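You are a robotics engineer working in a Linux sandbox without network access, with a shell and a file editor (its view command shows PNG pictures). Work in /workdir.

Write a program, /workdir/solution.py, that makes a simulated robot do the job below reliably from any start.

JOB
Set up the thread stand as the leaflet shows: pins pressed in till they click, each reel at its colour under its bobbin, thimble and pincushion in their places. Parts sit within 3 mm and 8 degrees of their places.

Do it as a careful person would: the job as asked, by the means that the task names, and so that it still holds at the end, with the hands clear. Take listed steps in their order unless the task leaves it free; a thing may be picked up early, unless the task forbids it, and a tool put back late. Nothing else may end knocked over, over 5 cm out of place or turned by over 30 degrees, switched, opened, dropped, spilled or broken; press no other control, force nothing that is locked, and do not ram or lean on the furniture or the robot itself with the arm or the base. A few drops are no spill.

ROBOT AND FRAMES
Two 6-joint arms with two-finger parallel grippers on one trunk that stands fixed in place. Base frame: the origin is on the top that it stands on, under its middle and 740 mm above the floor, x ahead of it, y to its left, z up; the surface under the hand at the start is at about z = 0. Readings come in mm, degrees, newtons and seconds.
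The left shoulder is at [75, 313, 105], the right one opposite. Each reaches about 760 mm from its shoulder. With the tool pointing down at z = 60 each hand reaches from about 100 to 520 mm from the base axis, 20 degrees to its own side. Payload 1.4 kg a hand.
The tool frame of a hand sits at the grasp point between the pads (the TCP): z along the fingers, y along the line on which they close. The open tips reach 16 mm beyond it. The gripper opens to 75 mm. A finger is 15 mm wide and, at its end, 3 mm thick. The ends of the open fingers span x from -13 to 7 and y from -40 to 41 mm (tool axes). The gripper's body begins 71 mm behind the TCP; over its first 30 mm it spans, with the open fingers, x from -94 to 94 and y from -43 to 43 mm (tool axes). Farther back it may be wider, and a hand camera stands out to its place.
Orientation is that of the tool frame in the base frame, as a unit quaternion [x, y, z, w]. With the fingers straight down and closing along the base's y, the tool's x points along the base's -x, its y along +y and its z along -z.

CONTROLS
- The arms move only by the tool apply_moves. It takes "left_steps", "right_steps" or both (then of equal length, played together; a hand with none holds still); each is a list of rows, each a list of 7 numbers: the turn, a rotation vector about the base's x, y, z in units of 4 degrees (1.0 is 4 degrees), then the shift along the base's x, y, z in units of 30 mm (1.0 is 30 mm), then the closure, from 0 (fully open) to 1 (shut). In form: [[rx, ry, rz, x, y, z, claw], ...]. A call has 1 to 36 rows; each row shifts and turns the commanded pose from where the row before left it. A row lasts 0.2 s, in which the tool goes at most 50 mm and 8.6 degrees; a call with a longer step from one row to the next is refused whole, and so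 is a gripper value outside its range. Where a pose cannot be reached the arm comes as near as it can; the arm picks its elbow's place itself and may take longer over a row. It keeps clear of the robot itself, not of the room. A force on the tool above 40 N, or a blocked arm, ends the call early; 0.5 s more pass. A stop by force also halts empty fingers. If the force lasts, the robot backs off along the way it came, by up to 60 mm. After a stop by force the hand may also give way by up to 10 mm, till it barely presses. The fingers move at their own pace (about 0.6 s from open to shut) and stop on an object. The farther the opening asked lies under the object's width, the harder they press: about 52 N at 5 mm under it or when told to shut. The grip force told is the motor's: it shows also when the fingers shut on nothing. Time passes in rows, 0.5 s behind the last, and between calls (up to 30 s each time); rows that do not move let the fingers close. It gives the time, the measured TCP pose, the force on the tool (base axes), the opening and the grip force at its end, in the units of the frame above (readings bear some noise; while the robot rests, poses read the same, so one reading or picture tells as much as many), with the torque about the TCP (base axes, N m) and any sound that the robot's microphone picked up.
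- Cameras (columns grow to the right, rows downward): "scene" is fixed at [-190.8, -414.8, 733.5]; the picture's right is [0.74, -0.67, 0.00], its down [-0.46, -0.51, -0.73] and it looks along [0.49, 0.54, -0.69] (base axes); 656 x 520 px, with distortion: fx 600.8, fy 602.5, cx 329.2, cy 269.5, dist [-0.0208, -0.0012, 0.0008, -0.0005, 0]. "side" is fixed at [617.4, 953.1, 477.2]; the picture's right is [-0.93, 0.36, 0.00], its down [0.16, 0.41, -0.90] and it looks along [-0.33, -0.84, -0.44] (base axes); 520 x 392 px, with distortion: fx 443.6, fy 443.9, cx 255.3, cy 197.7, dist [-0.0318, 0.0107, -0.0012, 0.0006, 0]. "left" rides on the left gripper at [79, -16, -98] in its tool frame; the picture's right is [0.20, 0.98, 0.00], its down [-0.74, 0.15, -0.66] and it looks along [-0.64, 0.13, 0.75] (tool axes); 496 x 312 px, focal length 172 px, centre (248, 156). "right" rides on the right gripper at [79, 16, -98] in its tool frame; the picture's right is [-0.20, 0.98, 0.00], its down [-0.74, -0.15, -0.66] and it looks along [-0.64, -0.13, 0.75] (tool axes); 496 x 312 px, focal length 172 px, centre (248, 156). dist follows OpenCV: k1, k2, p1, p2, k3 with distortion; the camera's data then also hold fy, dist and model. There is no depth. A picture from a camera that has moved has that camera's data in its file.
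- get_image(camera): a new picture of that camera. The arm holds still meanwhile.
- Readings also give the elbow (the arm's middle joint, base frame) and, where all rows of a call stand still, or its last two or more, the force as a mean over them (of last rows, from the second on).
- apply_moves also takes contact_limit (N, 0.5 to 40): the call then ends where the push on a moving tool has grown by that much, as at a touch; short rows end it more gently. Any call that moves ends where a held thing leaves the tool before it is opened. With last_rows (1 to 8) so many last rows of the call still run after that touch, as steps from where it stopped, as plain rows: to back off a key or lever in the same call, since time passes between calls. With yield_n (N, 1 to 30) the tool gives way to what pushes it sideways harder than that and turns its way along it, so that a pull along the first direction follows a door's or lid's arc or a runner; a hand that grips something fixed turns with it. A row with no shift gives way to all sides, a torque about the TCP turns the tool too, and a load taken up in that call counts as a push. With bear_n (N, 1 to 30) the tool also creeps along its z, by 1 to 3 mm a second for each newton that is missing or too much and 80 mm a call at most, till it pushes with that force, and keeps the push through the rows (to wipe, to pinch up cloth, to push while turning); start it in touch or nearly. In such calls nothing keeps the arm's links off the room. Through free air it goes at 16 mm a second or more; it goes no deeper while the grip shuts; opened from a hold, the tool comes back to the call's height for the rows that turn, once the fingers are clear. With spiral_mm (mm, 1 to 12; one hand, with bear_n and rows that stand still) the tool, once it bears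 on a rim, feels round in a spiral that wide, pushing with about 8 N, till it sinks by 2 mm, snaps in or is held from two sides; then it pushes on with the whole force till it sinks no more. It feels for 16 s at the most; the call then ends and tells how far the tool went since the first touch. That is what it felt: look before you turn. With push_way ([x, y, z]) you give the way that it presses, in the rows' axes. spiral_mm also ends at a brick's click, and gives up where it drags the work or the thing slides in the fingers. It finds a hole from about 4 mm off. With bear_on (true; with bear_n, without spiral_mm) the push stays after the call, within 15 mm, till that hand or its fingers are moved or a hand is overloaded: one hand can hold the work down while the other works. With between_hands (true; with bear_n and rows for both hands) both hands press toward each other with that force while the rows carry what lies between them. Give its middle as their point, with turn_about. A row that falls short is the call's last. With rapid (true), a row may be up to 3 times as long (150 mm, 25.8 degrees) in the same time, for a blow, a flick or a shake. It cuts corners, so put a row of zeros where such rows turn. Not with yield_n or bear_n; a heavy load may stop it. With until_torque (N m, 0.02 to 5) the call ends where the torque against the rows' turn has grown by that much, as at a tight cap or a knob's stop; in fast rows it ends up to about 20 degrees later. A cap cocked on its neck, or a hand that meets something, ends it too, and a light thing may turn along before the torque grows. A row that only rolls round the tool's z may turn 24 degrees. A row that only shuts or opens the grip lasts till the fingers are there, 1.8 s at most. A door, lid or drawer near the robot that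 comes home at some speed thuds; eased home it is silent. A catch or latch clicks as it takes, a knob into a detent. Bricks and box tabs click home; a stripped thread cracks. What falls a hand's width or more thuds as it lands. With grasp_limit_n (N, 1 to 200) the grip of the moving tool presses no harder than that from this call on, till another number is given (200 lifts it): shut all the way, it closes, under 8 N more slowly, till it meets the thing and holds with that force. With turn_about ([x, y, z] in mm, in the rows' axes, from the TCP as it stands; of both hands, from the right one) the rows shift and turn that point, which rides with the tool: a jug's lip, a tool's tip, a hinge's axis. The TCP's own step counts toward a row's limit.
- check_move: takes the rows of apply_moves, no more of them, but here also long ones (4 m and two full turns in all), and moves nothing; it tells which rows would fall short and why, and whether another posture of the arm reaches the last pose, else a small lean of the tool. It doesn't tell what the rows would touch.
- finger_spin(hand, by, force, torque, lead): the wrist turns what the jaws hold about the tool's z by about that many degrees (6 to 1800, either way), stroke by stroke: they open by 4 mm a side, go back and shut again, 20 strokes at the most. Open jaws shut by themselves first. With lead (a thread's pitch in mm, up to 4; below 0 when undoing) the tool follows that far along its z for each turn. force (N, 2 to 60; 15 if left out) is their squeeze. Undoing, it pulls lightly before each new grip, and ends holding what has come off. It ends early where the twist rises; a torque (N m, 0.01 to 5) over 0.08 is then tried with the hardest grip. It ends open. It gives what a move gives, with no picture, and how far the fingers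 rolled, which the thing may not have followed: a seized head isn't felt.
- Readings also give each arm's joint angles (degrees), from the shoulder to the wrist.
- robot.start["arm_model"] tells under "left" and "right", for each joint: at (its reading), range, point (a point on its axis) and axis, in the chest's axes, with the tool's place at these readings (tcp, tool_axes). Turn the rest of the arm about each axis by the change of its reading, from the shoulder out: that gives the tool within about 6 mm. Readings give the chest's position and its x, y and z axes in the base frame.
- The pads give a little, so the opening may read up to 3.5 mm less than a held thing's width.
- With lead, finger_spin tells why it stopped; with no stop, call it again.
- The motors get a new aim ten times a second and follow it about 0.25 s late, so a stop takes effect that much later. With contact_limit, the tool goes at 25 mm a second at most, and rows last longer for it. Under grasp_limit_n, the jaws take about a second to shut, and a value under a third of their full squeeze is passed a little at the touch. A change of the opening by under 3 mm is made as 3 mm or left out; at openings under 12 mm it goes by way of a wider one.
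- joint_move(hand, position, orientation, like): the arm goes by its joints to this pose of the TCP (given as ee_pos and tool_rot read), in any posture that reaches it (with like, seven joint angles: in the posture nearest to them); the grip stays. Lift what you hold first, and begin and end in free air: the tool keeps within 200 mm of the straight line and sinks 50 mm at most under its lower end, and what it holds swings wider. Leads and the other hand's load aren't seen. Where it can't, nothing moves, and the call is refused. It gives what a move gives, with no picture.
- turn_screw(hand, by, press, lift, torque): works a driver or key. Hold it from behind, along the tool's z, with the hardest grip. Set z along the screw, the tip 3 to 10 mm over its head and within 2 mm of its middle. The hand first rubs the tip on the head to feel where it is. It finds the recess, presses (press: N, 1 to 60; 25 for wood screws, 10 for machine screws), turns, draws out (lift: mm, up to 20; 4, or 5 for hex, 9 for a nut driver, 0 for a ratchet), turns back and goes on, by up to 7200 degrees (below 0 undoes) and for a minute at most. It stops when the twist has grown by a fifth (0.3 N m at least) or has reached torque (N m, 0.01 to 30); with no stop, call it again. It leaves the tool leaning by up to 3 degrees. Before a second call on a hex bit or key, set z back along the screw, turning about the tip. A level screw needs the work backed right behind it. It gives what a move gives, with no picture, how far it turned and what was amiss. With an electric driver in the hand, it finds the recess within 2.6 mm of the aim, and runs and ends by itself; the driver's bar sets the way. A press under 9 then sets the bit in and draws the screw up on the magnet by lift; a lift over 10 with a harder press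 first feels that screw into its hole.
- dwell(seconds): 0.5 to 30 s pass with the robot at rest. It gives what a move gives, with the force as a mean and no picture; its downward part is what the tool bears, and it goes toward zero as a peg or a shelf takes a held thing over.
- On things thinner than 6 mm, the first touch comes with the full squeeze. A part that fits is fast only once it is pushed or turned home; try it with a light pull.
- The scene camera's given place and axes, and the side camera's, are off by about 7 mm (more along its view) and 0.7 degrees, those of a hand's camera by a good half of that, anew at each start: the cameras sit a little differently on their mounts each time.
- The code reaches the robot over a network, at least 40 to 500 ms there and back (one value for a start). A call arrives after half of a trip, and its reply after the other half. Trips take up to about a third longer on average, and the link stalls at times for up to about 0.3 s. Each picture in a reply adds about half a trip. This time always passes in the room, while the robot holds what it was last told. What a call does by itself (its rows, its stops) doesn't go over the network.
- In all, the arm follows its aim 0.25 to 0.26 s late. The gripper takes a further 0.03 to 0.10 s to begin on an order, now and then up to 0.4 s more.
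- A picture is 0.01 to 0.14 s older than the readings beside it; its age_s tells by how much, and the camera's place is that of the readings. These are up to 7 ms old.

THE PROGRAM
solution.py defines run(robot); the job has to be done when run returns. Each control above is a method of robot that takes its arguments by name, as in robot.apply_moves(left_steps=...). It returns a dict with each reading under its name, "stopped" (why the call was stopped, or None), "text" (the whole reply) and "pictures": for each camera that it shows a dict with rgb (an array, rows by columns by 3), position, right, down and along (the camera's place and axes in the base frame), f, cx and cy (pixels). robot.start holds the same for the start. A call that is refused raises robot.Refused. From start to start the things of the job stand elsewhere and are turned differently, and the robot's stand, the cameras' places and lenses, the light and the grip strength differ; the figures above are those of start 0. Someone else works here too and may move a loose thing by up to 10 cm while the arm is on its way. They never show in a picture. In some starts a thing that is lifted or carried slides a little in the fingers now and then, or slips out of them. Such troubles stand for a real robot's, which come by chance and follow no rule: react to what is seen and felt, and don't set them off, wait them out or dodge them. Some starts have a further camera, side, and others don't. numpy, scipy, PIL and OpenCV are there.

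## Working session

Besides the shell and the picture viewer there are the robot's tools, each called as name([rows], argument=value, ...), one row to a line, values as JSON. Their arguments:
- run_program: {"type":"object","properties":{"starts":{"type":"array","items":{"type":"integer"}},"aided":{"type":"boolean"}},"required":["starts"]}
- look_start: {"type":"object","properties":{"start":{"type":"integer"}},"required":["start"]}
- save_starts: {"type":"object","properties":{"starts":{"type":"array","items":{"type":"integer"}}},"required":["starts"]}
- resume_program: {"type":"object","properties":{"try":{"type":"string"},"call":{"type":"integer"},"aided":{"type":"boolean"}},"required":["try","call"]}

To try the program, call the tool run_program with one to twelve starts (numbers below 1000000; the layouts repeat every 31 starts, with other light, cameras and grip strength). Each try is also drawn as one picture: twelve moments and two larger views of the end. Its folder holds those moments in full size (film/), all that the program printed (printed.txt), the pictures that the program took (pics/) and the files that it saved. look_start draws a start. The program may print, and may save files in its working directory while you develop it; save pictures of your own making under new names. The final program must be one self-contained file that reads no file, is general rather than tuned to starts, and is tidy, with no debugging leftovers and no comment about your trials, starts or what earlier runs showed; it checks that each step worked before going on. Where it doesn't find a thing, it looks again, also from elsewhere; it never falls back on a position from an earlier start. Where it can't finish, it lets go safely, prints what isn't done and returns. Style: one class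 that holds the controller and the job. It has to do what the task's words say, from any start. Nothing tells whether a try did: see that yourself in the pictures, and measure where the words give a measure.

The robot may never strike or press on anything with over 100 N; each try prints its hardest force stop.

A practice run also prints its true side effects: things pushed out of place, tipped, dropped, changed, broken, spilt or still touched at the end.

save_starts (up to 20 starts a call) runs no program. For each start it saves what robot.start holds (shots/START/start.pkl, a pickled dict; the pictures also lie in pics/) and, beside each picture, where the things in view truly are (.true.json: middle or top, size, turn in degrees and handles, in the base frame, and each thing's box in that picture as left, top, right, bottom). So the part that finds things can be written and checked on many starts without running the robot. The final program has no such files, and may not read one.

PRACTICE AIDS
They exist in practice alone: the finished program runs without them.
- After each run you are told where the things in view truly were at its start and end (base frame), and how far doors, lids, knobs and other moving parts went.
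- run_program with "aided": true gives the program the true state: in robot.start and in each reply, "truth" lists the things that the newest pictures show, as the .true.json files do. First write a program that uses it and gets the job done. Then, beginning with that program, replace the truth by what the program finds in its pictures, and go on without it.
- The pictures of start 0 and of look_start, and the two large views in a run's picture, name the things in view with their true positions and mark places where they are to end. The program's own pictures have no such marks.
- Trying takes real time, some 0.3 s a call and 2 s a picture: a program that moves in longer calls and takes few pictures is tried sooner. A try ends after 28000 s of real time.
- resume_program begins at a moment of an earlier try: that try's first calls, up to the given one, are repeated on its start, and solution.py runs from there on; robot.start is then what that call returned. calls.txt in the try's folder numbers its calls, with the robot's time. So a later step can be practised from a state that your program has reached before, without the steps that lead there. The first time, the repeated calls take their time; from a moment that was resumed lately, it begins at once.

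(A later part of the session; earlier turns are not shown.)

```bash
cd /workdir && cat src/3_vision.py | sed -n 330,600p
```

```text
                thing.sightings, thing.score = 0, best.score
                view.seen.append(thing)
                for _, _, pixels in self.outline(view, thing, *self.pose_of(thing)):
                    paint(taken, pixels, margin=2)

    def identify(self, view, thing, pixel, area, room):
        """The fit of a thing that stands on the table to a patch of its colour, or None."""
        def foot_of(candidate, middle):
            return at_height(view, middle, candidate.height / 2) * [1, 1, 0]

        foot = foot_of(thing, pixel)
        scale = view.focal[0] / max((foot - view.place) @ view.axes[:, 2], 1)
        size = scale ** 2 * thing.radius * np.hypot(2 * thing.height, np.pi * thing.radius)
        around = sample(view.ground, project(view, foot + turn(2, YAWS)[:, :, 0] * (thing.radius + 22))[None])
        moved = length(foot - self.pose_of(thing)[0]) if thing.frame.known and thing.sightings > 1 else 0
        if not (foot[0] > -130 and min(length(foot - shoulder(hand)) for hand in SIDES) < 700 and moved < 140
                and scale * thing.radius > 2 and 0.08 < area / size < 1.8
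                and (around > 0).sum() > 5 + 2 * (around < 0).sum()
                and all(length(foot - place) > 30 for place in thing.mirages)):
            return None
        match, fit = self.measure(view, thing, foot, UP, scale * max(thing.radius, thing.height / 3) + 2, room)
        if not (fit and match.quality > 0.6 and match.visible > 0.7
                and fit.support > 0.5 and abs(fit.amounts[2]) < 2.5):
            return None
        for rival in self.parts:
            if rival is not thing and self.label_of(rival) == self.label_of(thing) != "brass":
                if self.locate(view, rival, foot_of(rival, pixel), UP, scale * rival.height / 2,
                               1 - view.arms.astype(np.float32)).quality > match.quality:
                    return None
        fit.score, fit.axis = match.quality + fit.support, UP
        fit.rest = foot_of(thing, project(view, fit.foot + UP * thing.height / 2))
        return fit

    def unexplained(self, view, thing):
        """One where a thing's colour shows and no other thing should, minus one where it does not show, else zero."""
        known, flanges, wooden = view.arms.copy(), np.zeros_like(view.arms), np.zeros_like(view.arms)
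        for mask in view.fingers.values():
            known |= mask
        for owner, solid in zip(*self.solids(self.parts)):
            if owner is not self.holder or thing is self.thimble:
                paint(wooden if owner is self.stand else known, project(view, prism_corners(solid)), margin=2)
        for other in self.parts + self.dots:
            if other is not thing and other.frame.known and not other.hand:
                for label, _, pixels in self.outline(view, other, *self.pose_of(other)):
                    paint(known, pixels, margin=2)
                    paint(flanges, pixels, int(label == "white" and thing.kind == "bobbin"))
        shown = self.class_map(view, "glint" if thing.kind == "thimble" else self.label_of(thing))
        if thing is self.cushion:
            shown = np.maximum(shown, np.minimum(self.class_map(view, "wood"), 1 - wooden))
        _, blobs, stats, _ = cv2.connectedComponentsWithStats((shown > 0).astype(np.uint8))
        shown = np.minimum(shown, stats[blobs, 4] < 250 * thing.radius + 1000)
        return cv2.dilate(np.where(known, np.maximum(shown, 0) * flanges, shown), np.ones((3, 3)))

    def track_down(self, thing, views):
        """Looks for a fallen thing, however it lies, where several views agree on its colour and shape."""
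        def votes(points):
            sharpness = [view.focal[0] * thing.radius / length(points - view.place) for view in views]
            return np.array([sample(image, project(view, points)) * np.clip(pixels / 2 - 0.3, 0, 1)
                             for view, image, pixels in zip(views, maps, sharpness)])

        room, maps = self.solids([thing]), [self.unexplained(view, thing) for view in views]
        patches = [self.random.permutation(np.argwhere(image > 0))[:3000 // len(views), ::-1] for image in maps]
        points = np.concatenate([at_height(view, pixels, span(2, 110, 2)[:, None])
                                 for view, pixels in zip(views, patches) if len(pixels)] or [np.zeros((1, 1, 3))], 1)
        cast = votes(points)
        scores = np.maximum(cast, 0.6 * cast).sum(0)
        points, scores, best = points[scores > 1.5], scores[scores > 1.5], Record(score=0)
        margins = [25 if owner is self.leaflet else -10 * (owner is self.stand) for owner in room[0]]
        scores[(prism_distance(points[:, None], room[1]) < margins).any(1)] = 0
        depths = [0 if owner in self.parts and owner.kind != "pin" and not owner.misses
                  else -7 if owner is self.holder else -np.inf for owner in room[0]]
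        for _ in range(8):
            if not scores.any() or best.score > 4.5:
                break
            near = (length(points - points[scores.argmax()]) < 2 * thing.radius) & (scores > 0.75 * scores.max())
            seed = points[near].mean(0)
            scores[length(points - seed) < 2 * thing.radius + 10] = 0
            poses = []
            for leaning in (0, 1):
                middle, axis, shown = self.resting(thing, seed, votes, room[1], leaning)
                order = np.argsort(-shown / length(middle - np.array([view.place for view in views])))
                witnesses = [views[k] for k in order[:4] if shown[k] > 0]
                ways = [axis, -axis, UP, -UP] if leaning or thing.kind == "pin" else turn(2, YAWS[::4]) @ axis
                pose = max((self.agreed(thing, middle, way, witnesses, room) for way in ways), key=lambda p: p.score)
                poses += [self.agreed(thing, pose.middle, way, witnesses, room) for way in (pose.axis, -pose.axis)]
            self.note("ways", *[p.score for p in poses])
            pose = max(poses, key=lambda pose: pose.score)
            self.note("track", thing.name, middle, len(witnesses), pose.score, pose.middle, pose.axis)
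            if pose.score > best.score and not (prism_distance(pose.middle, room[1]) < depths).any():
                best = pose
        if best.score > 2.3:
            self.leave_loose(thing, *self.settled(thing, best.middle, best.axis), 3)
        return best.score > 2.3

    def resting(self, thing, seed, votes, solids, leaning):
        """The middle and axis near a seed with which a thing rests on something and gets most votes, and these."""
        solids, axes = solids[prism_distance(seed, solids) < 90], unit(self.random.normal(size=(1500, 3)) * [1, 1, 0.6])
        heights, sides = np.linspace(-0.47, 0.47, 40) * thing.height, self.random.normal(size=(40, 3))
        axes[:150] = UP
        middles = seed + axes * self.random.choice(heights, (len(axes), 1))
        for step in np.geomspace(4, 0.5, 14):
            middles = middles + step * self.random.normal(size=middles.shape)
            axes = axes + step / max(thing.height / 2, 20) * self.random.normal(size=axes.shape)
            axes = unit(axes * [1, 1, leaning])
            lines = middles[:, None] + axes[:, None] * heights[:, None]
            gaps = np.minimum(prism_distance(lines[:, ::3, None], solids).min(-1, initial=90), lines[:, ::3, 2])
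            props = gaps.reshape(len(axes), 2, -1).min(-1)
            props = np.where(np.abs(axes[:, 2:]) > 0.98, props.min(1, keepdims=True), props - thing.radius)
            shown = votes(lines + (thing.radius - 2) * unit(np.cross(axes[:, None], sides))).mean(2)
            best = np.argsort(0.08 * np.maximum(np.abs(props) - 3, 0).sum(1) - shown.sum(0))[:30].repeat(12)
            middles, axes = middles[best], axes[best]
        return middles.mean(0), unit(np.sign(axes @ axes[0]) @ axes), shown[:, best].mean(1)

    def agreed(self, thing, middle, axis, views, room):
        """The pose near a given one that a thing's edges have in several views, and how well they match it."""
        trust, pull, planes, found = np.eye(3) / 400, middle / 400, 0.1 * (np.eye(3) - np.outer(axis, axis)), []
        for view in views:
            reach = 7 * view.focal[0] / length(middle - view.place)
            match, fit = self.measure(view, thing, middle - axis * thing.height / 2, axis, reach, room)
            if fit:
                seen = fit.foot + fit.axis * thing.height / 2
                sight = unit(seen - view.place)
                weight = np.linalg.inv(fit.scatter + np.eye(3) + 9 * np.outer(sight, sight))
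                normal = np.cross(sight, fit.axis)
                trust, pull, planes = trust + weight, pull + weight @ seen, planes + np.outer(normal, normal)
                collar = self.collar_shown(view, fit.foot, fit.axis) if thing.kind == "pin" else 0
                found.append((match.quality + fit.support + collar, seen, sight))
        middle, best = np.linalg.solve(trust, pull), np.linalg.eigh(planes)[1][:, 0]
        return Record(middle=middle, axis=best * np.sign(best @ axis),
                      score=sum(worth for worth, seen, sight in found if length(np.cross(sight, seen - middle)) < 5))

    @staticmethod
    def collar_shown(view, foot, axis):
        """How plainly the collar stands out on both sides of a pin, which tells its foot from its tip."""
        sides = np.outer([-4.3, 4.3], unit(np.cross(axis, foot - view.place)))
        colours = sample(view.image, project(view, foot + span(6, 24, 1)[:, None] * axis + sides[:, None]))
        bumps = length(colours[:, 4:-4] - (colours[:, :-8] + colours[:, 8:]) / 2)
        return min(np.sqrt(bumps.prod(0).max()) / 40, 0.8) - 0.3

    def settled(self, thing, middle, axis):
        """The foot and axis of a thing. One that nearly stands or lies flat on something is taken to do so."""
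        axis = -axis if thing.kind in ALIKE and axis[2] < 0 else axis
        if plumb(axis):
            axis = UP * np.sign(axis[2])
        elif abs(axis[2]) < 0.15:
            axis = inclined(axis, PIN_SLOPE * (thing.kind == "pin"))
        foot, solids = middle - axis * thing.height / 2, self.solids(self.pins + [thing])[1]
        gaps = np.r_[0, solids[prism_distance(middle, solids, flat=True) < 2, 7]] - self.floor_under(thing, foot, axis)
        gap = gaps[np.abs(gaps).argmin()]
        return foot + (-5 < gap < 12) * gap * UP, axis

    def search(self, views, pattern, low, high, yaws):
        """The pose (x, y, yaw) at which a pattern of (class, weight, points) matches the views best."""
        cell, origin = 3.0, np.array(low) - 330.0
        xs, ys = (np.arange(a, b + 350, 5 * cell) + 2 * cell for a, b in zip(origin, high))
        shape = 5 * len(xs), 5 * len(ys)
        layers = [(np.zeros(shape, np.float32), np.array(points, float)[:, :2]) for _, _, points in pattern]
        for view in views:
            for (layer, _), (label, weight, points) in zip(layers, pattern):
                votes = self.class_map(view, label) * view.clear
                if label not in ("wood", "dark", "table"):
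                    votes = cv2.dilate(np.maximum(votes, 0), np.ones((3, 3)))
                pixels = project(view, grid(xs, ys, [points[0][2]])).reshape(len(xs), len(ys), 2)
                layer += sample(votes, cv2.resize(pixels.astype(np.float32), shape[::-1])) * weight / len(points)
            view.maps.clear()

        def scores(places, yaw, blurred):
            total = 0
            for layer, (_, points) in zip(blurred, layers):
                index = np.round((places[:, None] + points @ turn(2, yaw)[:2, :2].T - origin) / cell).astype(int)
                total = total + layer[index[..., 0], index[..., 1]].sum(1)
            return total

        def best_of(places, angles, blurred):
            table = np.array([scores(places, yaw, blurred) for yaw in angles])
            return sorted(((row.max(), *places[row.argmax()], yaw) for row, yaw in zip(table, angles)), reverse=True)

        rough = best_of(grid(span(low[0], high[0], 12), span(low[1], high[1], 12)), yaws,
                        [cv2.blur(layer, (5, 5)) for layer, _ in layers])
        sharp = [cv2.blur(layer, (2, 2)) for layer, _ in layers]
        _, *pose = max(best_of(grid(x + span(-12, 12, 2), y + span(-12, 12, 2)), yaw + span(-4, 4, 1) * DEG,
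                               sharp)[0] for _, x, y, yaw in rough[:10])
        return np.array(pose)

    def find_furniture(self, views, frames):
        """Finds the leaflet, the stand or the pins' holder by their colours and shapes."""
        def patch(label, weight, aside, heights):
            return [(label, weight / len(heights),
                     grid([b * np.sin(LEAFLET_LEAN)], -span(*aside, 25), [round(b * np.cos(LEAFLET_LEAN))]))
                    for b in heights]

        def border(half_x, half_y, z):
            return np.r_[grid(span(-half_x, half_x, 25), [-half_y, half_y], [z]),
                         grid([-half_x, half_x], span(-half_y, half_y, 25), [z])]

        for frame in frames:
            owners, solids = self.solids()
            for view in views:
                self.aim(view)
                hidden = view.arms.copy()
                for mask in view.fingers.values():
                    hidden |= mask
                for owner, solid in zip(owners, solids):
                    if owner is None or owner is self.stand and frame is not owner:
                        paint(hidden, project(view, prism_corners(solid)), margin=3)
                view.clear = 1 - hidden
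            if frame is self.stand:
                pattern = [("wood", 1, border(129, 67, 4)), ("wood", 1, border(129, 67, 24)),
                           ("wood", 1, border(129, 30, 48) + [0, 37, 0]), ("wood", -0.7, border(165, 105, 24))]
                pattern += [(c, 0.25, [dot // 1]) for c, dot in zip(COLOURS, DOTS)]
                pose = self.search(views, pattern, (100, -420), (560, 420), np.arange(0, 360, 5) * DEG)
                self.set_frame(frame, pose, [20, 20, 4 * DEG])
            elif frame is self.holder:
                pins = [pin.foot for pin in self.pins if pin.frame is frame and not pin.hand]
                pattern = [("dark", 1, border(70, 40, 20)), ("dark", 1, border(70, 40, 4)),
                           ("dark", -1, border(100, 70, 20))]
                pattern += [("brass", len(pins) / 9, np.array(pins) * [1, 1, 0] + UP * z) for z in (24, 48, 72) if pins]
                pose = self.search(views, pattern, (60, -650), (680, 450), np.arange(0, 360, 5) * DEG)
                spread = 4 if any(view.name in SIDES for view in views) else 20
                self.set_frame(frame, pose, [spread, spread, 2.5 * DEG])
            else:
                pattern = (patch("wood", 2, (62, 188), (34, 64, 95)) + patch("wood", 1, (-65, 15), (34, 64))
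                           + patch("wood", 0.4, (-175, -135), (190,)) + patch("wood", -1, (-90, 200), (10, 125))
                           + patch("table", -1, (-195, 195), (10, 125, 285)))
                pose = self.search(views, pattern, (280, -480), (780, 480), np.arange(-80, 81, 4) * DEG)
                self.set_frame(frame, pose, [10, 10, 3 * DEG])
            self.widen(self.frame_pose(frame)[0], 200)

    def calibrate_camera(self, view):
        """Finds where a hand's camera sits on its mount from the tips of the open fingers."""
        arm, grey = self.arms[view.name], view.image.mean(-1)
        place, tool = view.tool
        sightings = []
        for side in (-1, 1):
            nominal = tip = np.array([7, side * (arm.gap / 2 + 1.45), 16.0])
            for half in (16, 7, 7):
                z, y = np.mgrid[half:-half - 0.01:-0.25, -half:half + 0.01:0.25]
                patch = sample(grey, project(view, place + (tip + np.stack([0 * y, y, z], -1)) @ tool.T))
                ground, black = np.percentile(patch, [70, 2])
                cover = np.clip((ground - patch) / max(ground - black, 1), 0, 1)
                _, blobs = cv2.connectedComponents((cover > 0.5).astype(np.uint8))
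                own = blobs == 1 + np.argmax(np.bincount(blobs[-1], minlength=2)[1:])
                own = cv2.dilate(own.astype(np.uint8), np.ones((9, 9), np.uint8))
                width = np.clip((cover - 0.15) / 0.7, 0, 1) * own
                row = np.argmax(width.sum(1) > 4.8)
                if row == 0 or ground < 100:
                    return
                end = np.interp(4.8, width.sum(1)[row - 1:row + 1], z[row - 1:row + 1, 0])
                tip = tip + [0, np.average(y, weights=width * (z > end - 3)), end]
            if np.std(patch[own == 0]) > 14:
                return
            seen = place + tool @ tip
            sightings.append(self.sighting(view, None, nominal, seen, np.outer(*[seen - view.place] * 2), 0.4))
        arm.tips_seen += len(self.correct(view, sightings)) == 2
```

```bash
cd /workdir && cat src/0_head.py
```

```text
"""Sets up the thread stand: pins, reels, bobbins, pincushion and thimble.

One Kalman filter holds the errors of the arms and cameras and the places of all things. Every
picture corrects it, and every move is planned from it. Lengths are in mm, angles in radians.
"""
import contextlib
import itertools
import re
from types import SimpleNamespace as Record

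import cv2
import numpy as np
from scipy.sparse.csgraph import dijkstra
from scipy.spatial.transform import Rotation

DEG = np.pi / 180
UP = np.array([0.0, 0.0, 1.0])

# The arms. Joint angles are counted so that the same chain serves both of them.
SIDES = {"left": 1, "right": -1}
LINKS = np.array([[20, 0, 105], [0, 0, 264], [245, 0, 60], [0, 0, -74], [0, 0, 0], [-44, 0, -166.25]])
AXES = (2, 1, 1, 1, 0, 2)
MASSES = np.array([1.2, 1.0, 0.4, 0.4, 0.7])
LIMITS = np.radians([[-148, -88, -88, -178, -88, -118], [148, 118, 85, -2, 88, 118]])
PLAY = np.radians([0.32, 0.62, 0.46, 0.38, 0.38, 0.45])
JERK = np.radians([0.05, 0.1, 0.13, 0.18, 0.18, 0.18])
STIFFNESS = np.array([80, 80, 80, 10, 10, 10.0])
FOLDED, RAISED = np.radians([[0, -33, 20, -10, 0, 0], [0, -4, -4, -12, 0, 0]])
DOWN = np.diag([-1.0, 1.0, -1.0])
FULL_GAP = 75.0

# An arm's share of the filter: joint offsets, sag, backlash, camera mount, what these leave over, the shift of its
# base, and errors that grow with the joints' angles. Whatever the offsets are, the TCP is about where it reads when
# the arm is at home.
OFFSET, SAG, LASH, MOUNT, WOBBLE = slice(0, 6), slice(6, 10), 10, slice(11, 17), slice(17, 23)
BASE, GAIN = slice(23, 26), slice(26, 30)
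ARM_MEAN = np.r_[np.zeros(6), np.radians([0.0, 0.1, 0.5, 1.5, -0.15]), np.zeros(12), 2, 0, 3, np.zeros(4)]
ARM_SPREAD = np.r_[np.radians([0.7, 0.9, 1.1, 2.7, 2.2, 2.5, 0.25, 0.3, 0.8, 1.5, 0.08]), 3.5, 2.5, 3.7,
                   np.radians([0.4] * 3 + [0.08, 0.11, 0.11, 0.16, 0.16, 0.16]), 3, 3, 4,
                   np.radians([0.2, 0.35, 0.35, 0.35])]
HOME = np.radians([0, 26, -16, -9, 0, 0])

# Colour classes after white balance: range of hue and least saturation.
TABLE_COLOUR = np.array([200.0, 192.0, 168.0])
HUES = {"red": (-11, 18, 0.18), "yellow": (39.5, 64, 0.36), "green": (66, 175, 0.13), "blue": (185, 238, 0.16),
        "purple": (240, 305, 0.13), "pink": (-58, -5, 0.13), "wood": (20, 41, 0.38)}
COLOURS = ("red", "yellow", "green", "blue", "purple", "pink")

# Round things: convex parts from bottom to top, each a colour class and its (radius, height) rings. Some parts show
# only when a thing is not in its usual position, and some look different when it has toppled.
SHAPES = {
    "reel": [("own", [(13.9, 3.2), (13.9, 39.7)]), ("white", [(15, 39.7), (15, 42)]), (None, [(4.2, 42)])],
    "bobbin": [("own", [(10.15, 0.1), (10.15, 11.9)]), ("own", [(10.4, 11.9)]), (None, [(3.8, 11.9)])],
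    "pincushion": [("wood", [(20.7, 0), (20.7, 19.4)]), ("red", [(19.4, 19.4), (20.5, 24.9), (14.6, 33), (4, 36)]),
                   (None, [(3.6, 37.6)])],
    "thimble": [("dull", [(9.2, 0.3), (8, 17.8)]), ("steel", [(8, 17.8), (5.9, 20.8), (0.5, 21.7)])],
    "pin": [("brass", [(5.5, 14.5), (5.5, 15.2)]), ("brass", [(2.5, 15.2), (2.5, 74.2), (1.4, 77.8)])],
    "dot": [("own", [(5.4, 0)])],
    "hole": [("shade", [(3.2, 0)])],
    "mast": [("odd", [(49.7, 4.5), (49.7, 43)])],
}
BARE = {"pin": [("brass", [(2.2, 0), (2.5, 1), (2.5, 14.5)])], "reel": [("white", [(15, 0), (15, 2.3)])],
        "thimble": [("dark", [(7.3, 0)])]}
TOPPLED = {"white": None, "dull": "glint", "steel": "glint"}
SIZES = {"reel": (15, 42), "bobbin": (10.5, 12), "pincushion": (21, 37), "thimble": (9.5, 22),
         "pin": (3, 79), "dot": (5.4, 0), "hole": (3.2, 0), "mast": (49.7, 45)}

# How a thing is taken: its width between the pads, how far over its foot the fingers end when it stands,
# how far from its foot they take it when it lies, and how much higher they may end where room is short.
GRIPS = {"pin": (5, 46, 50, 14), "reel": (29, 19, 27, 11), "bobbin": (21, 2.5, 6, 4), "pincushion": (41, 14, 14, 1),
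         "thimble": (18, 5, 10, 5)}
ALIKE = ("reel", "bobbin")
GRIP_SLACK = np.array([0.8, 0.6, 0.8, DEG, 1.5 * DEG, DEG])
YAWS, TILTS = np.arange(0, 360, 7.5) * DEG, np.arange(-50, 66, 5) * DEG

# Where a hand looks around: bearing and distance from its shoulder, turn and tilt of the tool.
LOOKOUTS = [(-70, 200, 0, 10), (-50, 230, -85, 8), (-35, 230, 0, 10), (-25, 330, 0, 25), (-15, 240, 85, 8),
            (5, 230, 0, 10), (5, 230, -85, 8), (15, 320, 0, 25), (45, 230, 0, 10), (60, 230, 85, 8), (85, 230, 0, 10)]

# The directions in which a wall may stand.
BEARINGS = np.array([[np.cos(angle), np.sin(angle), 0] for angle in np.arange(-105, 106, 15) * DEG])

# Places in the frames of the stand and of the pins' holder.
HOLES = np.array([[x, y, z] for y, z in ((-33, 24), (41, 48)) for x in (-105, -40, 25)], float)
DOTS = HOLES + [0, -27, 0.5]
RECESS, PEG = np.array([97.0, 37.0, 38.0]), np.array([97.0, -37.0, 24.0])
SOCKETS = np.array([[x, y, 8] for y in (-25, 25) for x in (-50, 0, 50)], float)

# How a thing goes on: its foot's height over the surface when seated, how far over that it enters,
# and how far off the middle it still finds its way.
FITS = {"pin": (-14, 14, 1.3), "reel": (1.5, 63.5, 2.2), "bobbin": (43.5, 21.5, 1.9), "pincushion": (0, 10, 1.4),
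        "thimble": (0, 14, 2.2)}

# By how many degrees the hand may lean toward its camera at a seat, until a thing has been set aside so many times.
STEEPEST = {"pin": (51, np.inf), "reel": (90, 0), "bobbin": (33, 1), "pincushion": (45, 3), "thimble": (38, 3)}
PIN_SLOPE = -0.05
LEAFLET_LEAN = 28 * DEG
MAST_LEAN = -0.33
DETOUR, CRAMPED = 25.0, 7.0


def require(condition, trouble):
    """Breaks off the step in hand unless a check holds."""
    if not condition:
        raise RuntimeError(trouble)


def turn(axis, angle):
    """Rotation matrices about one coordinate axis."""
    angle = np.asarray(angle, float)
    i, j = (axis + 1) % 3, (axis + 2) % 3
    matrix = np.zeros(angle.shape + (3, 3))
    matrix[..., axis, axis] = 1
    matrix[..., i, i] = matrix[..., j, j] = np.cos(angle)
    matrix[..., j, i], matrix[..., i, j] = np.sin(angle), -np.sin(angle)
    return matrix


def spin(vector):
    return Rotation.from_rotvec(vector).as_matrix()


def spin_of(matrix):
    return Rotation.from_matrix(matrix).as_rotvec()


def length(vectors):
    return np.linalg.norm(vectors, axis=-1)


def unit(vectors):
    return vectors / np.maximum(length(vectors), 1e-9)[..., None]


def standing(axis):
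    return bool(axis[2] > 0.97)


def plumb(axis):
    return standing(axis) or standing(-axis)


def sideways(axes):
    """The direction in the tool frame that points up when a thing that is held with such an axis lies on its side."""
    ups = unit(np.cross(axes, [0, 1, 0]))
    return np.where(ups[..., 2:] > 0, -ups, ups)


def inclined(heading, rise):
    """An axis in the upright plane through another, with a given upward part."""
    return unit(heading * [1, 1, 0]) * np.sqrt(1 - rise ** 2) + rise * UP


def uprighting(axis):
    """The shortest turns that set axes upright."""
    lean = np.cross(axis, UP)
    return spin(unit(lean) * np.arctan2(length(lean), axis[..., 2])[..., None])


def across(axis):
    """Two unit vectors at right angles to an axis and to each other."""
    first = unit(np.cross(axis, np.eye(3)[np.argmin(np.abs(axis))]))
    return np.stack([first, np.cross(axis, first)])


def grid(*ranges):
    return np.stack(np.meshgrid(*ranges, indexing="ij"), -1).reshape(-1, len(ranges)).astype(float)


def span(low, high, step):
    return np.linspace(low, high, int(np.ceil(abs(high - low) / step)) + 1)


def attitude(yaw, tilt, lean=0.0):
    """Tool axes with the camera looking toward yaw, and the fingers tilted that way and leaning to its left."""
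    return turn(2, yaw) @ turn(0, lean) @ turn(1, -np.asarray(tilt)) @ DOWN


def backing(tools, run):
    """The ways in which tools back off to the side that they lean to, by some run for each mm that they rise."""
    return UP - run * unit(np.round(tools[..., 2] * [1, 1, 0], 3))


def shoulder(hand):
    return np.array([60.0, 300.0 * SIDES[hand], 0.0])


def other_than(hand):
    return next(name for name in SIDES if name != hand)


def chain(joints, base=0.0):
    """The places of the joints and of the TCP, the joints' axes, and the tool's axes."""
    places, axes, frame = [base + np.zeros(joints.shape[:-1] + (3,))], [], np.eye(3)
    for j, axis in enumerate(AXES):
        frame = frame @ turn(axis, joints[..., j])
        axes.append(frame[..., axis])
        places.append(places[-1] + frame @ LINKS[j])
    return np.stack(places, -2), np.stack(axes, -2), frame @ DOWN


def forward(joints, base=0.0):
    places, _, tool = chain(joints, base)
    return places[..., 6, :], tool


def steps_between(postures):
    """The turns and shifts of the tool from each posture to the next."""
    places, tools = forward(np.array(postures))
    return spin_of(tools[1:] @ np.swapaxes(tools[:-1], 1, 2)), np.diff(places, axis=0)


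def inverse(place, tool):
    """The joint angles for poses of the TCP, counted from the arm's base; NaN where the arm is too short."""
    frame = tool @ DOWN
    wrist = place - frame @ LINKS[5]
    swing = np.arctan2(wrist[..., 1], wrist[..., 0])
    rest = turn(2, -swing) @ frame
    pitch = np.arctan2(rest[..., 0, 2], rest[..., 2, 2])
    out = length(wrist[..., :2]) - LINKS[3, 2] * np.sin(pitch) - LINKS[0, 0]
    up = wrist[..., 2] - LINKS[3, 2] * np.cos(pitch) - LINKS[0, 2]
    reach, upper, fore = np.hypot(out, up), length(LINKS[1]), length(LINKS[2])
    with np.errstate(invalid="ignore"):
        lift = np.arctan2(out, up) - np.arccos((reach ** 2 + upper ** 2 - fore ** 2) / (2 * reach * upper))
        elbow = np.arccos((reach ** 2 - upper ** 2 - fore ** 2) / (2 * upper * fore))
    elbow = elbow - np.arctan2(LINKS[2, 0], LINKS[2, 2])
    return np.stack([swing, lift, elbow, pitch - lift - elbow, np.arcsin(np.clip(-rest[..., 1, 2], -1, 1)),
                     np.arctan2(rest[..., 1, 0], rest[..., 1, 1])], -1)


def gravity(joints):
    """The torques, in N m, of the arm's own weight on its second to fifth joint."""
    places, axes, tool = chain(joints)
    centres = np.stack([places[..., 1:3, :].mean(-2), places[..., 2:4, :].mean(-2), places[..., 3, :],
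                        places[..., 4, :], places[..., 5, :] + tool @ [10, 0, 70]], -2)
    levers = np.stack([MASSES[j:] @ (centres[..., j:, :] - places[..., j + 1, None, :]) for j in range(4)], -2)
    return (np.cross(levers, -0.00981 * UP) * axes[..., 1:5, :]).sum(-1)


def lead_for(postures, push):
    """How far the motors have to lead on beyond postures for the tool to press straight down with a push (N)."""
    places, axes, _ = chain(postures)
    levers = np.cross(axes, places[:, 6:] - places[:, :6])[..., 2] / 1000
    return -np.reshape(push, (-1, 1)) * levers / STIFFNESS


def camera_mount(hand):
    """The nominal place and axes of a hand's camera in its tool frame."""
    side = SIDES[hand]
    along, right = unit(np.array([-0.6428, 0.1328 * side, 0.7545])), np.array([0.2029 * side, 0.9792, 0])
    down = unit(np.cross(along, right))
    return np.array([78.5, -16.2 * side, -97.7]), np.stack([np.cross(down, along), down, along], 1)


def finger(gap, side):
    """Points on the faces of one finger, in the tool frame."""
    points = []
    for z in span(16, -62, 6):
        rear = np.interp(-z, [-16, 28, 45], [-13, -58, -95])
        inner, outer = 0.06 * max(-z, 0), np.interp(-z, [-16, 10, 50], [3, 7.5, 24.5])
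        points += [grid(span(rear, 7, 7), [inner, outer], [z]), grid([rear, 7], span(inner, outer, 6)[1:-1], [z])]
    return (np.concatenate(points) + [0, gap / 2, 0]) * [1, side, 1]


def prism(x, y, top, radius=0.0, half=(0.0, 0.0), yaw=0.0, bottom=0.0, slope=0.0):
    """An upright solid on a rounded rectangle. Its top may slope along its own x."""
    return [x, y, yaw, half[0], half[1], radius, bottom, top, slope]


def body_solids(bases):
    """The robot's mast and the arms' bases."""
    solids = [prism(0, 0, 45, 50), prism(0, 0, 62, 45, bottom=45), prism(0, 0, 100, 34, bottom=62)]
    solids += [prism(MAST_LEAN * (z - 60), 0, z + 20, 23, bottom=z - 20) for z in range(120, 900, 40)]
    for x, y, _ in bases:
        solids += [prism(x, y, 5, half=(38, 100)), prism(x, y, 140, 41)]
    return np.array(solids)


def skirts(bases):
    """The room that the arms' bases take up beyond what is seen of them."""
    steps = (18, 0, (38, 100)), (38, 14, (25, 66)), (67, 27, (12, 35)), (90, 55, (0, 0))
    return np.array([prism(x, y, *step) for x, y, _ in bases for step in steps])


def prism_distance(points, solid, flat=False):
    """The signed distance of points from prisms, or with flat from their footprints."""
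    x, y, yaw, half_x, half_y, radius, bottom, top, slope = np.transpose(solid)
    dx, dy = points[..., 0] - x, points[..., 1] - y
    along, aside = dx * np.cos(yaw) + dy * np.sin(yaw), dy * np.cos(yaw) - dx * np.sin(yaw)
    a, b = np.abs(along) - half_x, np.abs(aside) - half_y
    level = np.hypot(np.maximum(a, 0), np.maximum(b, 0)) + np.minimum(np.maximum(a, b), 0) - radius
    if flat:
        return level
    over = np.maximum((points[..., 2] - top - slope * along) / np.hypot(1, slope), bottom - points[..., 2])
    return np.where((level > 0) & (over > 0) & (slope == 0), np.hypot(level, over), np.maximum(level, over))


def prism_corners(solid):
    x, y, yaw, half_x, half_y, radius, bottom, top, slope = solid
    angles = (np.arange(16) + 0.5) * np.pi / 8
    rim = np.c_[np.cos(angles), np.sin(angles)]
    rim = rim * radius + np.sign(rim) * [half_x, half_y]
    rim = np.linspace(rim, np.roll(rim, 1, 0), 5)[1:].reshape(-1, 2)
    corners = np.r_[np.c_[rim, np.full(len(rim), bottom)], np.c_[rim, top + slope * rim[:, 0]]]
    return corners @ turn(2, yaw).T + [x, y, 0]


def project(view, points):
    """The pixels of points; NaN for those far outside the field of view."""
    local = (points - view.place) @ view.axes
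    with np.errstate(invalid="ignore"):
        flat = local[..., :2] / np.where(local[..., 2:] > 0.25 * length(local)[..., None], local[..., 2:], np.nan)
    return (flat * distortion(view, flat) + skew(view, flat)) * view.focal + view.centre


def distortion(view, flat):
    square = np.minimum((flat ** 2).sum(-1, keepdims=True), 1.0)
    return 1 + view.lens[0] * square + view.lens[1] * square ** 2


def skew(view, flat):
    pull = view.lens[[3, 2]]
    return 2 * flat * (flat @ pull)[..., None] + pull * (flat ** 2).sum(-1, keepdims=True)


def ray(view, pixels):
    """The directions in which pixels look, scaled to unit depth."""
    seen = flat = (np.asarray(pixels, float) - view.centre) / view.focal
    for _ in range(3):
        flat = (seen - skew(view, flat)) / distortion(view, flat)
    return np.concatenate([flat, np.ones(flat.shape[:-1] + (1,))], -1) @ view.axes.T


def at_height(view, pixels, height):
    """Where the rays of pixels meet a level plane."""
    way = ray(view, pixels)
    return view.place + way * ((height - view.place[2]) / np.minimum(way[..., 2], -1e-3))[..., None]


def sample(image, pixels):
    """Bilinear samples of an image on a two-dimensional array of pixels; zero outside."""
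    return cv2.remap(image, np.nan_to_num(pixels, nan=-9).astype(np.float32), None, cv2.INTER_LINEAR)


def paint(mask, pixels, value=1, margin=0):
    """Fills the convex hull of pixels."""
    pixels = pixels[np.isfinite(pixels[:, 0])]
    if len(pixels) > 2:
        hull = np.round(cv2.convexHull(pixels.astype(np.float32)) * 16).astype(np.int32)
        cv2.fillConvexPoly(mask, hull, value, shift=4)
        if margin:
            cv2.polylines(mask, [hull], True, value, 2 * margin, shift=4)
    return mask
```

```bash
cd /workdir && cat src/5_job.py
```

```text
    # ---------------------------------------------------------------- finding everything

    def park(self, hand, work=(0, 0)):
        """Rests an arm clear of a place of work. The other arm goes first if it is in the way."""
        goal, other = self.parking(hand, work), other_than(hand)
        if np.abs(self.true_joints(hand) - goal).max() > 6 * DEG:
            path = self.clearance(hand, goal[None], FULL_GAP)[0] > 4 and self.path_to(hand, goal)
            if path:
                self.drive(hand, path)
            else:
                self.note("other first", other)
                self.travel(other, self.parking(other))
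                self.travel(hand, goal)

    def fixed_views(self):
        return [self.view_of(name, self.robot.get_image(camera=name)["pictures"][name]) for name in self.cameras]

    def withdraw(self, hand):
        """Raises an arm from where it starts, while nothing is known of the table, and folds it."""
        self.get_in_step(hand)
        self.look(hand)
        start = self.true_joints(hand)
        self.drive(hand, np.linspace(start, start - [0, 22 * DEG, 0, 0, 0, 0], 9)[1:])
        self.travel(hand, FOLDED)

    def survey(self, first_views):
        """Finds the furniture with the fixed cameras, then looks around with both hands."""
        views = first_views + self.fixed_views()
        for hand, side in SIDES.items():
            self.travel(hand, FOLDED - [20 * side * DEG, 0, 0, 0, 0, 0])
        views += self.fixed_views()
        self.find_furniture(views, [self.stand, self.leaflet, self.holder])
        fixed, views = views, views + self.look_around()
        if sum(dot.sightings > 0 for dot in self.dots) < 4:
            self.find_furniture(views, [self.stand])
            views = fixed + self.look_around()
        self.find_furniture([view for view in views if view.name in self.cameras], [self.leaflet])
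        self.find_furniture(views, [self.holder])
        for view in fixed:
            self.see(view)

    def look_around(self, sought=None):
        """Looks over the table with both hands and the fixed cameras, or until a sought thing is seen."""
        views = []
        for hand in SIDES:
            self.park(hand)
        for hand in SIDES:
            views += [self.look(name) for name in self.cameras if sought]
            for lookout in LOOKOUTS:
                if any(sought in view.seen for view in views):
                    return views
                views += self.look_from(hand, *lookout)
            self.park(hand)
        return views + [self.look(name) for name in self.cameras]

    def look_for(self, thing):
        """Looks from several sides where a thing should be. Tells whether it is to be seen there."""
        return any(thing in view.seen for view in self.views_of(self.middle_of(thing)))

    def views_of(self, place):
        """Takes pictures of a place from several sides, one whenever it is asked for."""
        for hand in sorted(SIDES, key=lambda name: length(place - shoulder(name))):
            x, y, _ = (place - shoulder(hand)) * [1, SIDES[hand], 0]
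            out = np.hypot(x, y)
            for yaw in (0, 70, -70) if out < 650 else ():
                yield from self.look_from(hand, np.arctan2(y, x) / DEG, np.clip(out - 20, 200, 380), yaw,
                                          np.clip(out / 10 - 20, 8, 25))

    def look_from(self, hand, bearing, out, yaw, tilt):
        """Looks from high over the table, if the hand can get there."""
        arm, bearing, yaw = self.arms[hand], bearing * SIDES[hand] * DEG, yaw * SIDES[hand] * DEG
        self.park(other_than(hand))
        if not arm.load:
            arm.opening = FULL_GAP
        for height in (185, 170, 155):
            place = shoulder(hand) + [out * np.cos(bearing), out * np.sin(bearing), height]
            joints = self.posture(hand, place, attitude(bearing + yaw, tilt * DEG))
            if self.leeway(hand, joints) > 2 * DEG:
                if self.clearance(hand, joints[None], max(arm.gap, arm.opening), load=arm.load) > 18:
                    if not self.attempt(self.travel, hand, joints):
                        return [self.look(hand)]
                break
        return []

    def find_again(self, frame):
        """Finds the stand or the holder after it has been moved."""
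        self.loosen(frame, 40, 10 * DEG)
        self.find_furniture(self.look_around(), [frame])
        for thing in self.things:
            if thing.frame is frame:
                thing.misses = 0
        for name in self.cameras:
            self.look(name)

    # ---------------------------------------------------------------- taking

    def see_load(self, view, thing):
        """Measures how the held thing sits in the fingers, also after it has slid in them.

        A pin looks alike all along its length, so how far it has slid is left to the touch.
        """
        (place, tool), grip = view.tool, thing.grip
        foot, axis, slack = place + tool @ grip.foot, tool @ grip.axis, np.diag(grip.slack) @ np.kron(np.eye(2), tool.T)
        clear = self.clear_of(view, thing, foot, axis, *self.solids())
        best = self.fit(view, thing, foot, axis, clear, slack, place) or Record(support=0)
        if best.support < 0.6 and thing.kind != "pin":
            fits = [self.fit(view, thing, foot - slide * UP, axis, clear, 2 * slack, place) 
                    for slide in span(-6, max(18, thing.height - 12), 3)]
            slid = max(filter(None, fits), key=lambda fit: fit.support, default=best)
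            if slid.support > max(best.support + 0.2, 0.55):
                self.note("slid", thing.foot, thing.axis, (slid.foot - place) @ tool, slid.axis @ tool, best.support, slid.support)
                best, grip.foot, grip.axis = slid, (slid.foot - place) @ tool, slid.axis @ tool
        self.note("load", best.support and best.amounts, best.support)
        grip.support = best.support
        if best.support > 0.45:
            thing.foot, thing.axis = (best.foot - place) @ tool, best.axis @ tool

    def above(self, plan, rise):
        """The place of the TCP at some height on its way down to a thing."""
        return self.pose_of(plan.thing)[0] - plan.tool @ plan.hold + rise * plan.way

    def approach(self, plan, slack):
        """Brings the open hand over a thing, if the robot lets it go on from there with some slack to all sides."""
        hand, thing = plan.hand, plan.thing
        foot, axis = self.pose_of(thing)
        places = [self.above(plan, share * self.lift(thing, axis)) for share in (1, 0.7, 0.45, 0.2)]
        places += [self.above(plan, 0) + slack * np.r_[aside, -0.4] for aside in ((1, 0), (0, 1), (-1, 0), (0, -1))]
        postures = self.posture(hand, np.array(places), plan.tool)
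        work = np.r_[foot[:2], self.floor_under(thing, foot, axis)]
        if not self.clearance(hand, postures[:4], plan.gap, work, None, [thing]).min() > 1:
            return False
        shut = self.posture(hand, self.above(plan, 0)[None], plan.tool)
        if plan.gap and not self.clearance(hand, shut, GRIPS[thing.kind][0], work, None, [thing]) > -1:
            self.note("in between", thing.name)
            return False
        self.park(other_than(hand), foot)
        if abs(self.arms[hand].opening - plan.gap) > 3:
            self.set_gap(hand, plan.gap)
        path = self.path_to(hand, postures[0], postures[1:])
        if path:
            thing.tried.append((hand, plan.tool, foot))
            self.drive(hand, path)
        return bool(path)

    def descend(self, plan):
        """Lowers the hand to the thing under it. Tells if it did, which it does not if the plan no longer fits."""
        thing, hand, tool = plan.thing, plan.hand, plan.tool
        planned, sightings = self.pose_of(thing), thing.sightings
        self.look(hand, thing)
        foot, axis = self.pose_of(thing)
        if not thing.misses and (length(foot - planned[0]) > 6 or length(axis - planned[1]) > 8 * DEG):
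            thing.tried.pop()
            return False
        require(thing.misses < 2, "it is not where it was seen")
        high = min(self.lift(thing, axis) - 6, thing.height + 6 - GRIPS[thing.kind][1] * axis[2])
        for rise in (high, 0 if plan.gap else 6):
            for _ in range(3):
                with contextlib.suppress(RuntimeError):
                    self.glide(hand, self.above(plan, rise), tool)
                    self.trim(hand, plan.hold, self.above(plan, rise), tool, 1.2)
                require(not self.bumped, f"the {hand} arm was stopped")
                self.look(hand, thing if rise == high else None)
                off = length(self.above(plan, rise) - self.tool_pose(hand)[0])
                self.note("take", rise, thing.misses, self.above(plan, rise) - self.tool_pose(hand)[0])
                faint = thing.sightings > sightings and thing.kind in ("pin", "thimble")
                require(rise < high or not thing.misses or faint, "it is not where it was seen")
                require(length(self.pose_of(thing)[0] - foot) < 6, "it has been moved")
                if off < (3.5 if rise else 1.6):
                    break
            require(off < 6, "the fingers do not get to it")
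        return True

    def drag(self, plan):
        """Rests the shut fingers on the thing under them and slides it to where it has more room.

        The robot allows few stances in such a place, so one that it has allowed is kept for three tries.
        """
        thing, hand, foot = plan.thing, plan.hand, self.pose_of(plan.thing)[0]
        for place in self.above(plan, 0) - span(3, 6, 1.5)[:, None] * UP:
            self.glide(hand, place, plan.tool, 2, True)
            if self.tool_pose(hand)[0][2] > place[2] + 2:
                break
        steps = turn(2, YAWS)[:, None, :, 0] * span(0, 55, 5)[:, None]
        joints = np.nan_to_num(self.posture(hand, place + steps, plan.tool))
        room = prism_distance((foot + steps)[..., None, :], self.solids([thing])[1], flat=True).min(-1)
        clear = np.array([self.clearance(hand, path, 0, foot, None, [thing]) for path in joints])
        score = np.minimum(room, 50).mean(1) + 2 * np.minimum(clear, 8).mean(1)
        best = np.argmax(np.where(self.leeway(hand, joints).min(1) > 0, score, -np.inf))
        self.note("drag", steps[best, -1], room[best].round(), clear[best].round())
        self.leave_loose(thing, foot + steps[best, -1] / 2, UP, 15)
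        self.drive(hand, joints[best], True, 2.5)
        thing.drags += 1
        if thing.drags % 3:
            thing.tried.pop()
        self.note("pulled", self.tool_pose(hand)[0] + plan.tool @ plan.hold - foot, self.reply[f"{hand}_ft_force"])
        self.glide(hand, self.tool_pose(hand)[0] + 35 * backing(plan.tool, 0.45), plan.tool, touching=True)
        self.look(hand, thing)
        self.note("dragged", foot, self.pose_of(thing)[0], thing.misses)

    def take(self, plan):
        """Picks up the thing between the fingers. What turns out to be something else is put back."""
        thing, hand, arm = plan.thing, plan.hand, self.arms[plan.hand]
        if thing.kind == "pin" and not standing(thing.axis):
            self.glide(hand, self.above(plan, 0) - 4 * UP, plan.tool, 2, True)
        if abs(plan.tool[2, 1]) > 0.1:
            self.set_gap(hand, 0, 4)
        self.set_gap(hand, 0)
        self.note("shut", arm.gap)
        if not 0.75 * GRIPS[thing.kind][0] - 1.2 < arm.gap < GRIPS[thing.kind][0] + 1.5:
            thing.fallen, thing.misses = True, 2
            require(False, "the fingers missed it")
        (foot, axis), (place, tool) = self.pose_of(thing), self.tool_pose(hand)
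        thing.hand, thing.done, thing.misses, arm.load = hand, False, 0, thing
        centred = tool * [1, 0, 1]
        thing.foot, thing.axis = self.foot_first(thing, (foot - place) @ centred, unit(axis @ centred))
        thing.grip = Record(foot=thing.foot, axis=thing.axis, up=tool[2], tries=0,
                            slack=GRIP_SLACK * (1 if standing(axis) and abs(tool[2, 1]) < 0.1 else 2))
        self.glide(hand, place + self.lift(thing, axis) * plan.way, tool, 4)
        self.look(hand)
        if thing.grip.support < 0.15 and thing.kind != "pin":
            self.glide(hand, place, tool, 3, True)
            self.leave_loose(thing, foot, axis, 5)
            self.let_go(thing, 20)
            thing.fallen, thing.misses = True, 2
            require(False, "something else was in the fingers")
        thing.tried.pop()

    # ---------------------------------------------------------------- placing

    def offset(self, thing, seat):
        """Where a thing's foot is, counted from its seat."""
        return self.pose_of(thing)[0] - self.in_frame(seat.frame, seat.point)

    def stances_at(self, thing, seat):
        """Costs and tool axes for bringing the held thing onto a seat from each of eight sides, the best first."""
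        up = thing.axis if seat.up is None else seat.up
        costs, tools = self.seatings(thing.hand, thing, thing.foot[None], up[None], seat)
        costs, tools = costs.reshape(8, -1), tools.reshape(8, -1, 3, 3)
        return [(costs[k].min(), tools[k, costs[k].argmin()]) for k in costs.min(1).argsort() if costs[k].min() < np.inf]

    def carry(self, thing, seat, tool):
        """Takes the held thing to over a seat. For a pin, a stance from which the robot allows the push comes first."""
        hand, foot = thing.hand, self.in_frame(seat.frame, seat.point)
        thing.tried.append((hand, tool, foot))
        self.park(other_than(hand), foot)
        over, down = self.posture(hand, foot + np.outer([seat.rise, 0], UP) - tool @ thing.foot, tool)
        pushed = thing.kind == "pin" and seat.entry and len(thing.tried) < 4
        self.travel(hand, over, down + lead_for(down[None], 22) if pushed else ())

    def check_stand(self, thing):
        """Looks at the stand past a held thing. If it is not seen where it was, finds it anew and breaks off."""
        former = self.in_frame(self.stand, HOLES)
        for doubt in (0, 15):
            self.loosen(self.stand, doubt, 0.5 * doubt * DEG)
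            if sum(mark.frame is self.stand for mark in self.look(thing.hand).seen) > 1:
                return
        self.recover(thing.hand)
        self.find_again(self.stand)
        require(length(self.in_frame(self.stand, HOLES) - former).max() < 12, "the stand has been moved")
        thing.grip.tries += 1
        raise RuntimeError("the camera does not see past it")

    def move_foot(self, thing, seat, offset, tool, touching=False):
        """Brings the held thing's foot to an offset from its seat."""
        tool = uprighting(tool @ thing.axis) @ tool if seat.up is None else tool
        place = self.in_frame(seat.frame, seat.point) + offset - tool @ thing.foot
        self.glide(thing.hand, place, tool, 2.5 if length(offset - self.offset(thing, seat)) < 20 else 5, touching)
        if not touching:
            self.trim(thing.hand, thing.foot, place, tool, 0.35 * seat.play + 0.2)
        return self.offset(thing, seat)

    def press_home(self, thing, seat):
        """Presses a pin harder and harder while it is in its hole. Tells whether it has clicked."""
        hand, start, self.heard = thing.hand, self.offset(thing, seat), ""
        for force, highest in ((10, 9.5), (16, 6), (22, 4), (28, 0)):
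            self.drive(hand, [self.true_joints(hand)] * 6, True, force * np.array([0.4, 0.6, 0.8, 1, 1, 1]))
            reached = self.offset(thing, seat)
            self.note("press", force, reached, self.reply[f"{hand}_ft_force"], self.heard)
            slid = reached[2] < -9 or length((reached - start)[:2]) > 9
            if "snap" in self.heard or slid or reached[2] > highest:
                break
        self.drive(hand, [self.true_joints(hand)] * 4, True, force * np.array([0.5, 0.2, 0, 0]))
        if "snap" in self.heard:
            return True
        thing.grip.tries += slid
        require(not slid, "it has slid in the fingers")
        require(reached[2] > 4, "it does not click")
        return False

    def enter(self, thing, seat, tool):
        """Dabs for the seat's opening, each time where it is likeliest to be, and pushes the thing home."""
        hand, spots = thing.hand, grid(span(-6, 6, 0.4), span(-6, 6, 0.4), [0])
        sight = unit(tool @ (thing.foot - camera_mount(hand)[0])) * [1, 1, 0]
        errors = length(spots - 0.45 * np.outer(spots @ sight, sight))
        chance = np.exp(-0.5 * (errors / 0.9) ** 2) + 0.03 * np.exp(-0.5 * (errors / 2.7) ** 2)

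        def finds(places):
            return 0.92 / (1 + (length(places[..., None, :2] - spots[:, :2]) / seat.play) ** 6)

        for _ in range(10):
            aim = spots[np.argmax(finds(spots) @ chance)]
            for _ in range(3):
                self.move_foot(thing, seat, aim + (seat.entry + 4) * UP, tool)
                self.check_stand(thing)
                off = self.offset(thing, seat)
                self.note("hover", aim, off, self.pose_of(thing)[1] / DEG, 0)
                require(thing.kind == "pin" or length((off - aim)[:2]) < 7, "something is in its way")
                if length((off - aim)[:2]) < 0.5 * seat.play + 0.3 or off[2] > seat.entry + 6:
                    break
            touch = self.move_foot(thing, seat, aim + (seat.entry - 6.5) * UP, tool, True)
            self.note("dab", touch, self.reply[f"{hand}_ft_force"])
            if touch[2] > seat.entry + 2.5:
                thing.grip.foot = thing.grip.foot - thing.grip.axis * (touch[2] - seat.entry)
                thing.foot = thing.foot - thing.axis * (touch[2] - seat.entry)
            elif thing.kind == "pin":
                if self.press_home(thing, seat):
                    return
            elif touch[2] < seat.entry - 3:
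                middle = np.average(spots, 0, chance * finds(touch))
                down = self.move_foot(thing, seat, middle + (0.7 if thing.kind in ALIKE else -0.5) * UP, tool, True)
                self.note("down", down, self.reply[f"{hand}_ft_force"])
                require(length(down[:2]) < 6, "it went down beside its seat")
                if down[2] < max(4, seat.entry - 9):
                    return
            chance *= 1 - finds(touch) * (touch[2] <= seat.entry + 2.5)
            self.move_foot(thing, seat, self.offset(thing, seat) * [1, 1, 0] + (seat.entry + 5) * UP, tool, True)
        require(False, "it does not go in")

    def centre(self, thing, seat):
        """Shifts a held thing that is on its pin to the middle of its seat. The pin gives way in its hole."""
        for _ in range(3):
            self.look(thing.hand)
            off, (place, tool) = self.offset(thing, seat), self.tool_pose(thing.hand)
            self.note("centre", off)
            if not 1.2 < length(off[:2]) < 6:
                break
            self.trim(thing.hand, thing.foot, place - off + max(off[2], 0.7) * UP, tool, 0.7)

    def put(self, thing, seat, tool):
        """Seats the held thing on the stand and lets go of it."""
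        self.loosen(self.stand, 0.3, 0.1 * DEG)
        self.carry(thing, seat, tool)
        self.check_stand(thing)
        thing.grip.tries += 1
        self.enter(thing, seat, tool)
        if thing.kind in ALIKE:
            self.centre(thing, seat)
        self.note("seated", self.offset(thing, seat), self.tool_pose(thing.hand)[1][:, 0], self.state[self.stand.slot][2] / DEG)
        if thing.kind == "pin":
            self.leave_seated(thing, seat)
            self.let_go(thing, seat.rise)
        else:
            self.suppose(seat)
            self.let_go(thing, seat.rise)
            self.confirm([seat])

    @staticmethod
    def leave_seated(thing, seat):
        thing.frame, thing.foot, thing.axis, thing.tried, seat.thing = seat.frame, seat.point, UP, [], thing
        thing.done, thing.fallen = True, False

    def suppose(self, seat):
        """Notes that a thing should be on its seat, but has yet to be seen there."""
        self.leave_loose(seat.choices[0], self.in_frame(seat.frame, seat.point), UP, 5)

    def confirm(self, seats):
        """Counts loose things as seated once they are seen on their seats.

        One that is twice seen beside its seat has to be taken anew, and one that is not to be seen is lost.
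        """
        for seat in seats:
            thing, beside = seat.choices[0], False
            for _ in itertools.chain([None], self.views_of(self.middle_of(thing))):
                self.note("confirm", thing.name, self.offset(thing, seat), self.spread_of(thing.own, self.spread))
                if self.spread_of(thing.own, self.spread) > 3:
                    continue
                if self.on_seat(thing, seat):
                    self.leave_seated(thing, seat)
                    break
                if beside:
                    thing.fallen = True
                    break
                self.suppose(seat)
                beside = True
            else:
                self.lose(thing)

    def on_seat(self, thing, seat):
        return standing(thing.axis) and length(self.offset(thing, seat)) < 6

    def lose(self, thing):
        """Notes that a thing has fallen from where it was."""
        self.leave_loose(thing, self.pose_of(thing)[0] * [1, 1, 0], UP, 40)
        thing.hand, thing.own.known, thing.fallen = None, False, True

    def spot_at(self, thing, spot, up):
        """A seat on the table for the held thing, upright or else with a given direction of the tool upward."""
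        height = 0 if up is None else -self.floor_under(thing, np.zeros(3), uprighting(up) @ thing.axis)
        place, axes = self.frame_pose(self.stand)
        return Record(frame=self.stand, point=(spot * [1, 1, 0] + height * UP - place) @ axes, entry=0, rise=40, up=up)

    @staticmethod
    def at_rest(thing, axis):
        """The axis that a thing takes on when it is let go on the table."""
        return UP * np.sign(axis[2]) if abs(axis[2]) > 0.9 else inclined(axis, PIN_SLOPE * (thing.kind == "pin"))

    def set_aside(self, thing, goal):
        """Sets the held thing down on a clear spot from where it can go on to its goal.

        It is set upright if it can be, or so nearly that it rocks upright, else on its side or as it was taken.
        """
        options, thing.detours = [], thing.detours + 1
        for up in [None, unit(thing.axis - UP / 2)] * (thing.kind != "pin") + [sideways(thing.axis), thing.grip.up]:
            for spot in self.free_spots(thing.hand, self.in_frame(goal.frame, goal.point)):
                seat = self.spot_at(thing, spot, up)
                for cost, tool in self.stances_at(thing, seat)[:5]:
                    axis = self.at_rest(thing, tool @ thing.axis)
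                    onward = self.plans(thing, spot - self.floor_under(thing, np.zeros(3), axis) * UP, axis, goal)
                    options.append((onward[0].cost + cost / 2 if onward else np.inf, seat, tool))
                    if plumb(axis):
                        break
                if len(options) > 20 or any(option[0] < 12 for option in options):
                    break
            if options:
                break
        require(options, "there is no room to set it down")
        _, seat, tool = min(options, key=lambda option: option[0])
        self.note("aside", thing.name, [round(option[0]) if option[0] < 999 else -1 for option in options], tool @ thing.axis)
        self.carry(thing, seat, tool)
        self.look(thing.hand)
        self.set_down(thing, seat, tool)

    def set_down(self, thing, seat=None, tool=None):
        """Lowers the held thing until it rests, on a seat or else right under the hand, and lets go of it.

        One that did not go onto the stand may not have been held as was thought, so it has to be found anew.
        """
        if not seat:
            tool = self.tool_pose(thing.hand)[1]
            seat = self.spot_at(thing, self.pose_of(thing)[0], tool[2])
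        for height in span(self.offset(thing, seat)[2] - 8, -3, 7):
            if self.move_foot(thing, seat, height * UP, tool, True)[2] > height + 4:
                break
        foot, axis = self.pose_of(thing)
        axis = self.at_rest(thing, axis)
        self.leave_loose(thing, foot - self.floor_under(thing, foot, axis) * UP, axis, 3)
        thing.fallen |= thing.kind == "pin"
        self.let_go(thing, seat.rise)
        if thing.grip.tries and thing.kind != "pin":
            thing.fallen, thing.misses = True, 2

    def leave_loose(self, thing, foot, axis, spread):
        """Notes that a thing rests somewhere by itself."""
        middle = foot + axis * thing.height / 2
        self.set_frame(thing.own, [middle[0], middle[1], 0], [spread, spread, DEG])
        thing.frame, thing.axis, thing.done, thing.misses = thing.own, axis, False, 0
        thing.foot = foot - middle * [1, 1, 0]

    def let_go(self, thing, rise):
        """Opens the fingers, raises them clear and looks at the thing."""
        hand, arm = thing.hand, self.arms[thing.hand]
        thing.hand, arm.load, thing.misses = None, None, 0
        self.set_gap(hand, arm.gap + 13)
        place, tool = self.tool_pose(hand)
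        self.glide(hand, place + rise * UP, tool, 6)
        self.look(hand, thing)
        self.note("placed", thing.name, thing.misses)
```

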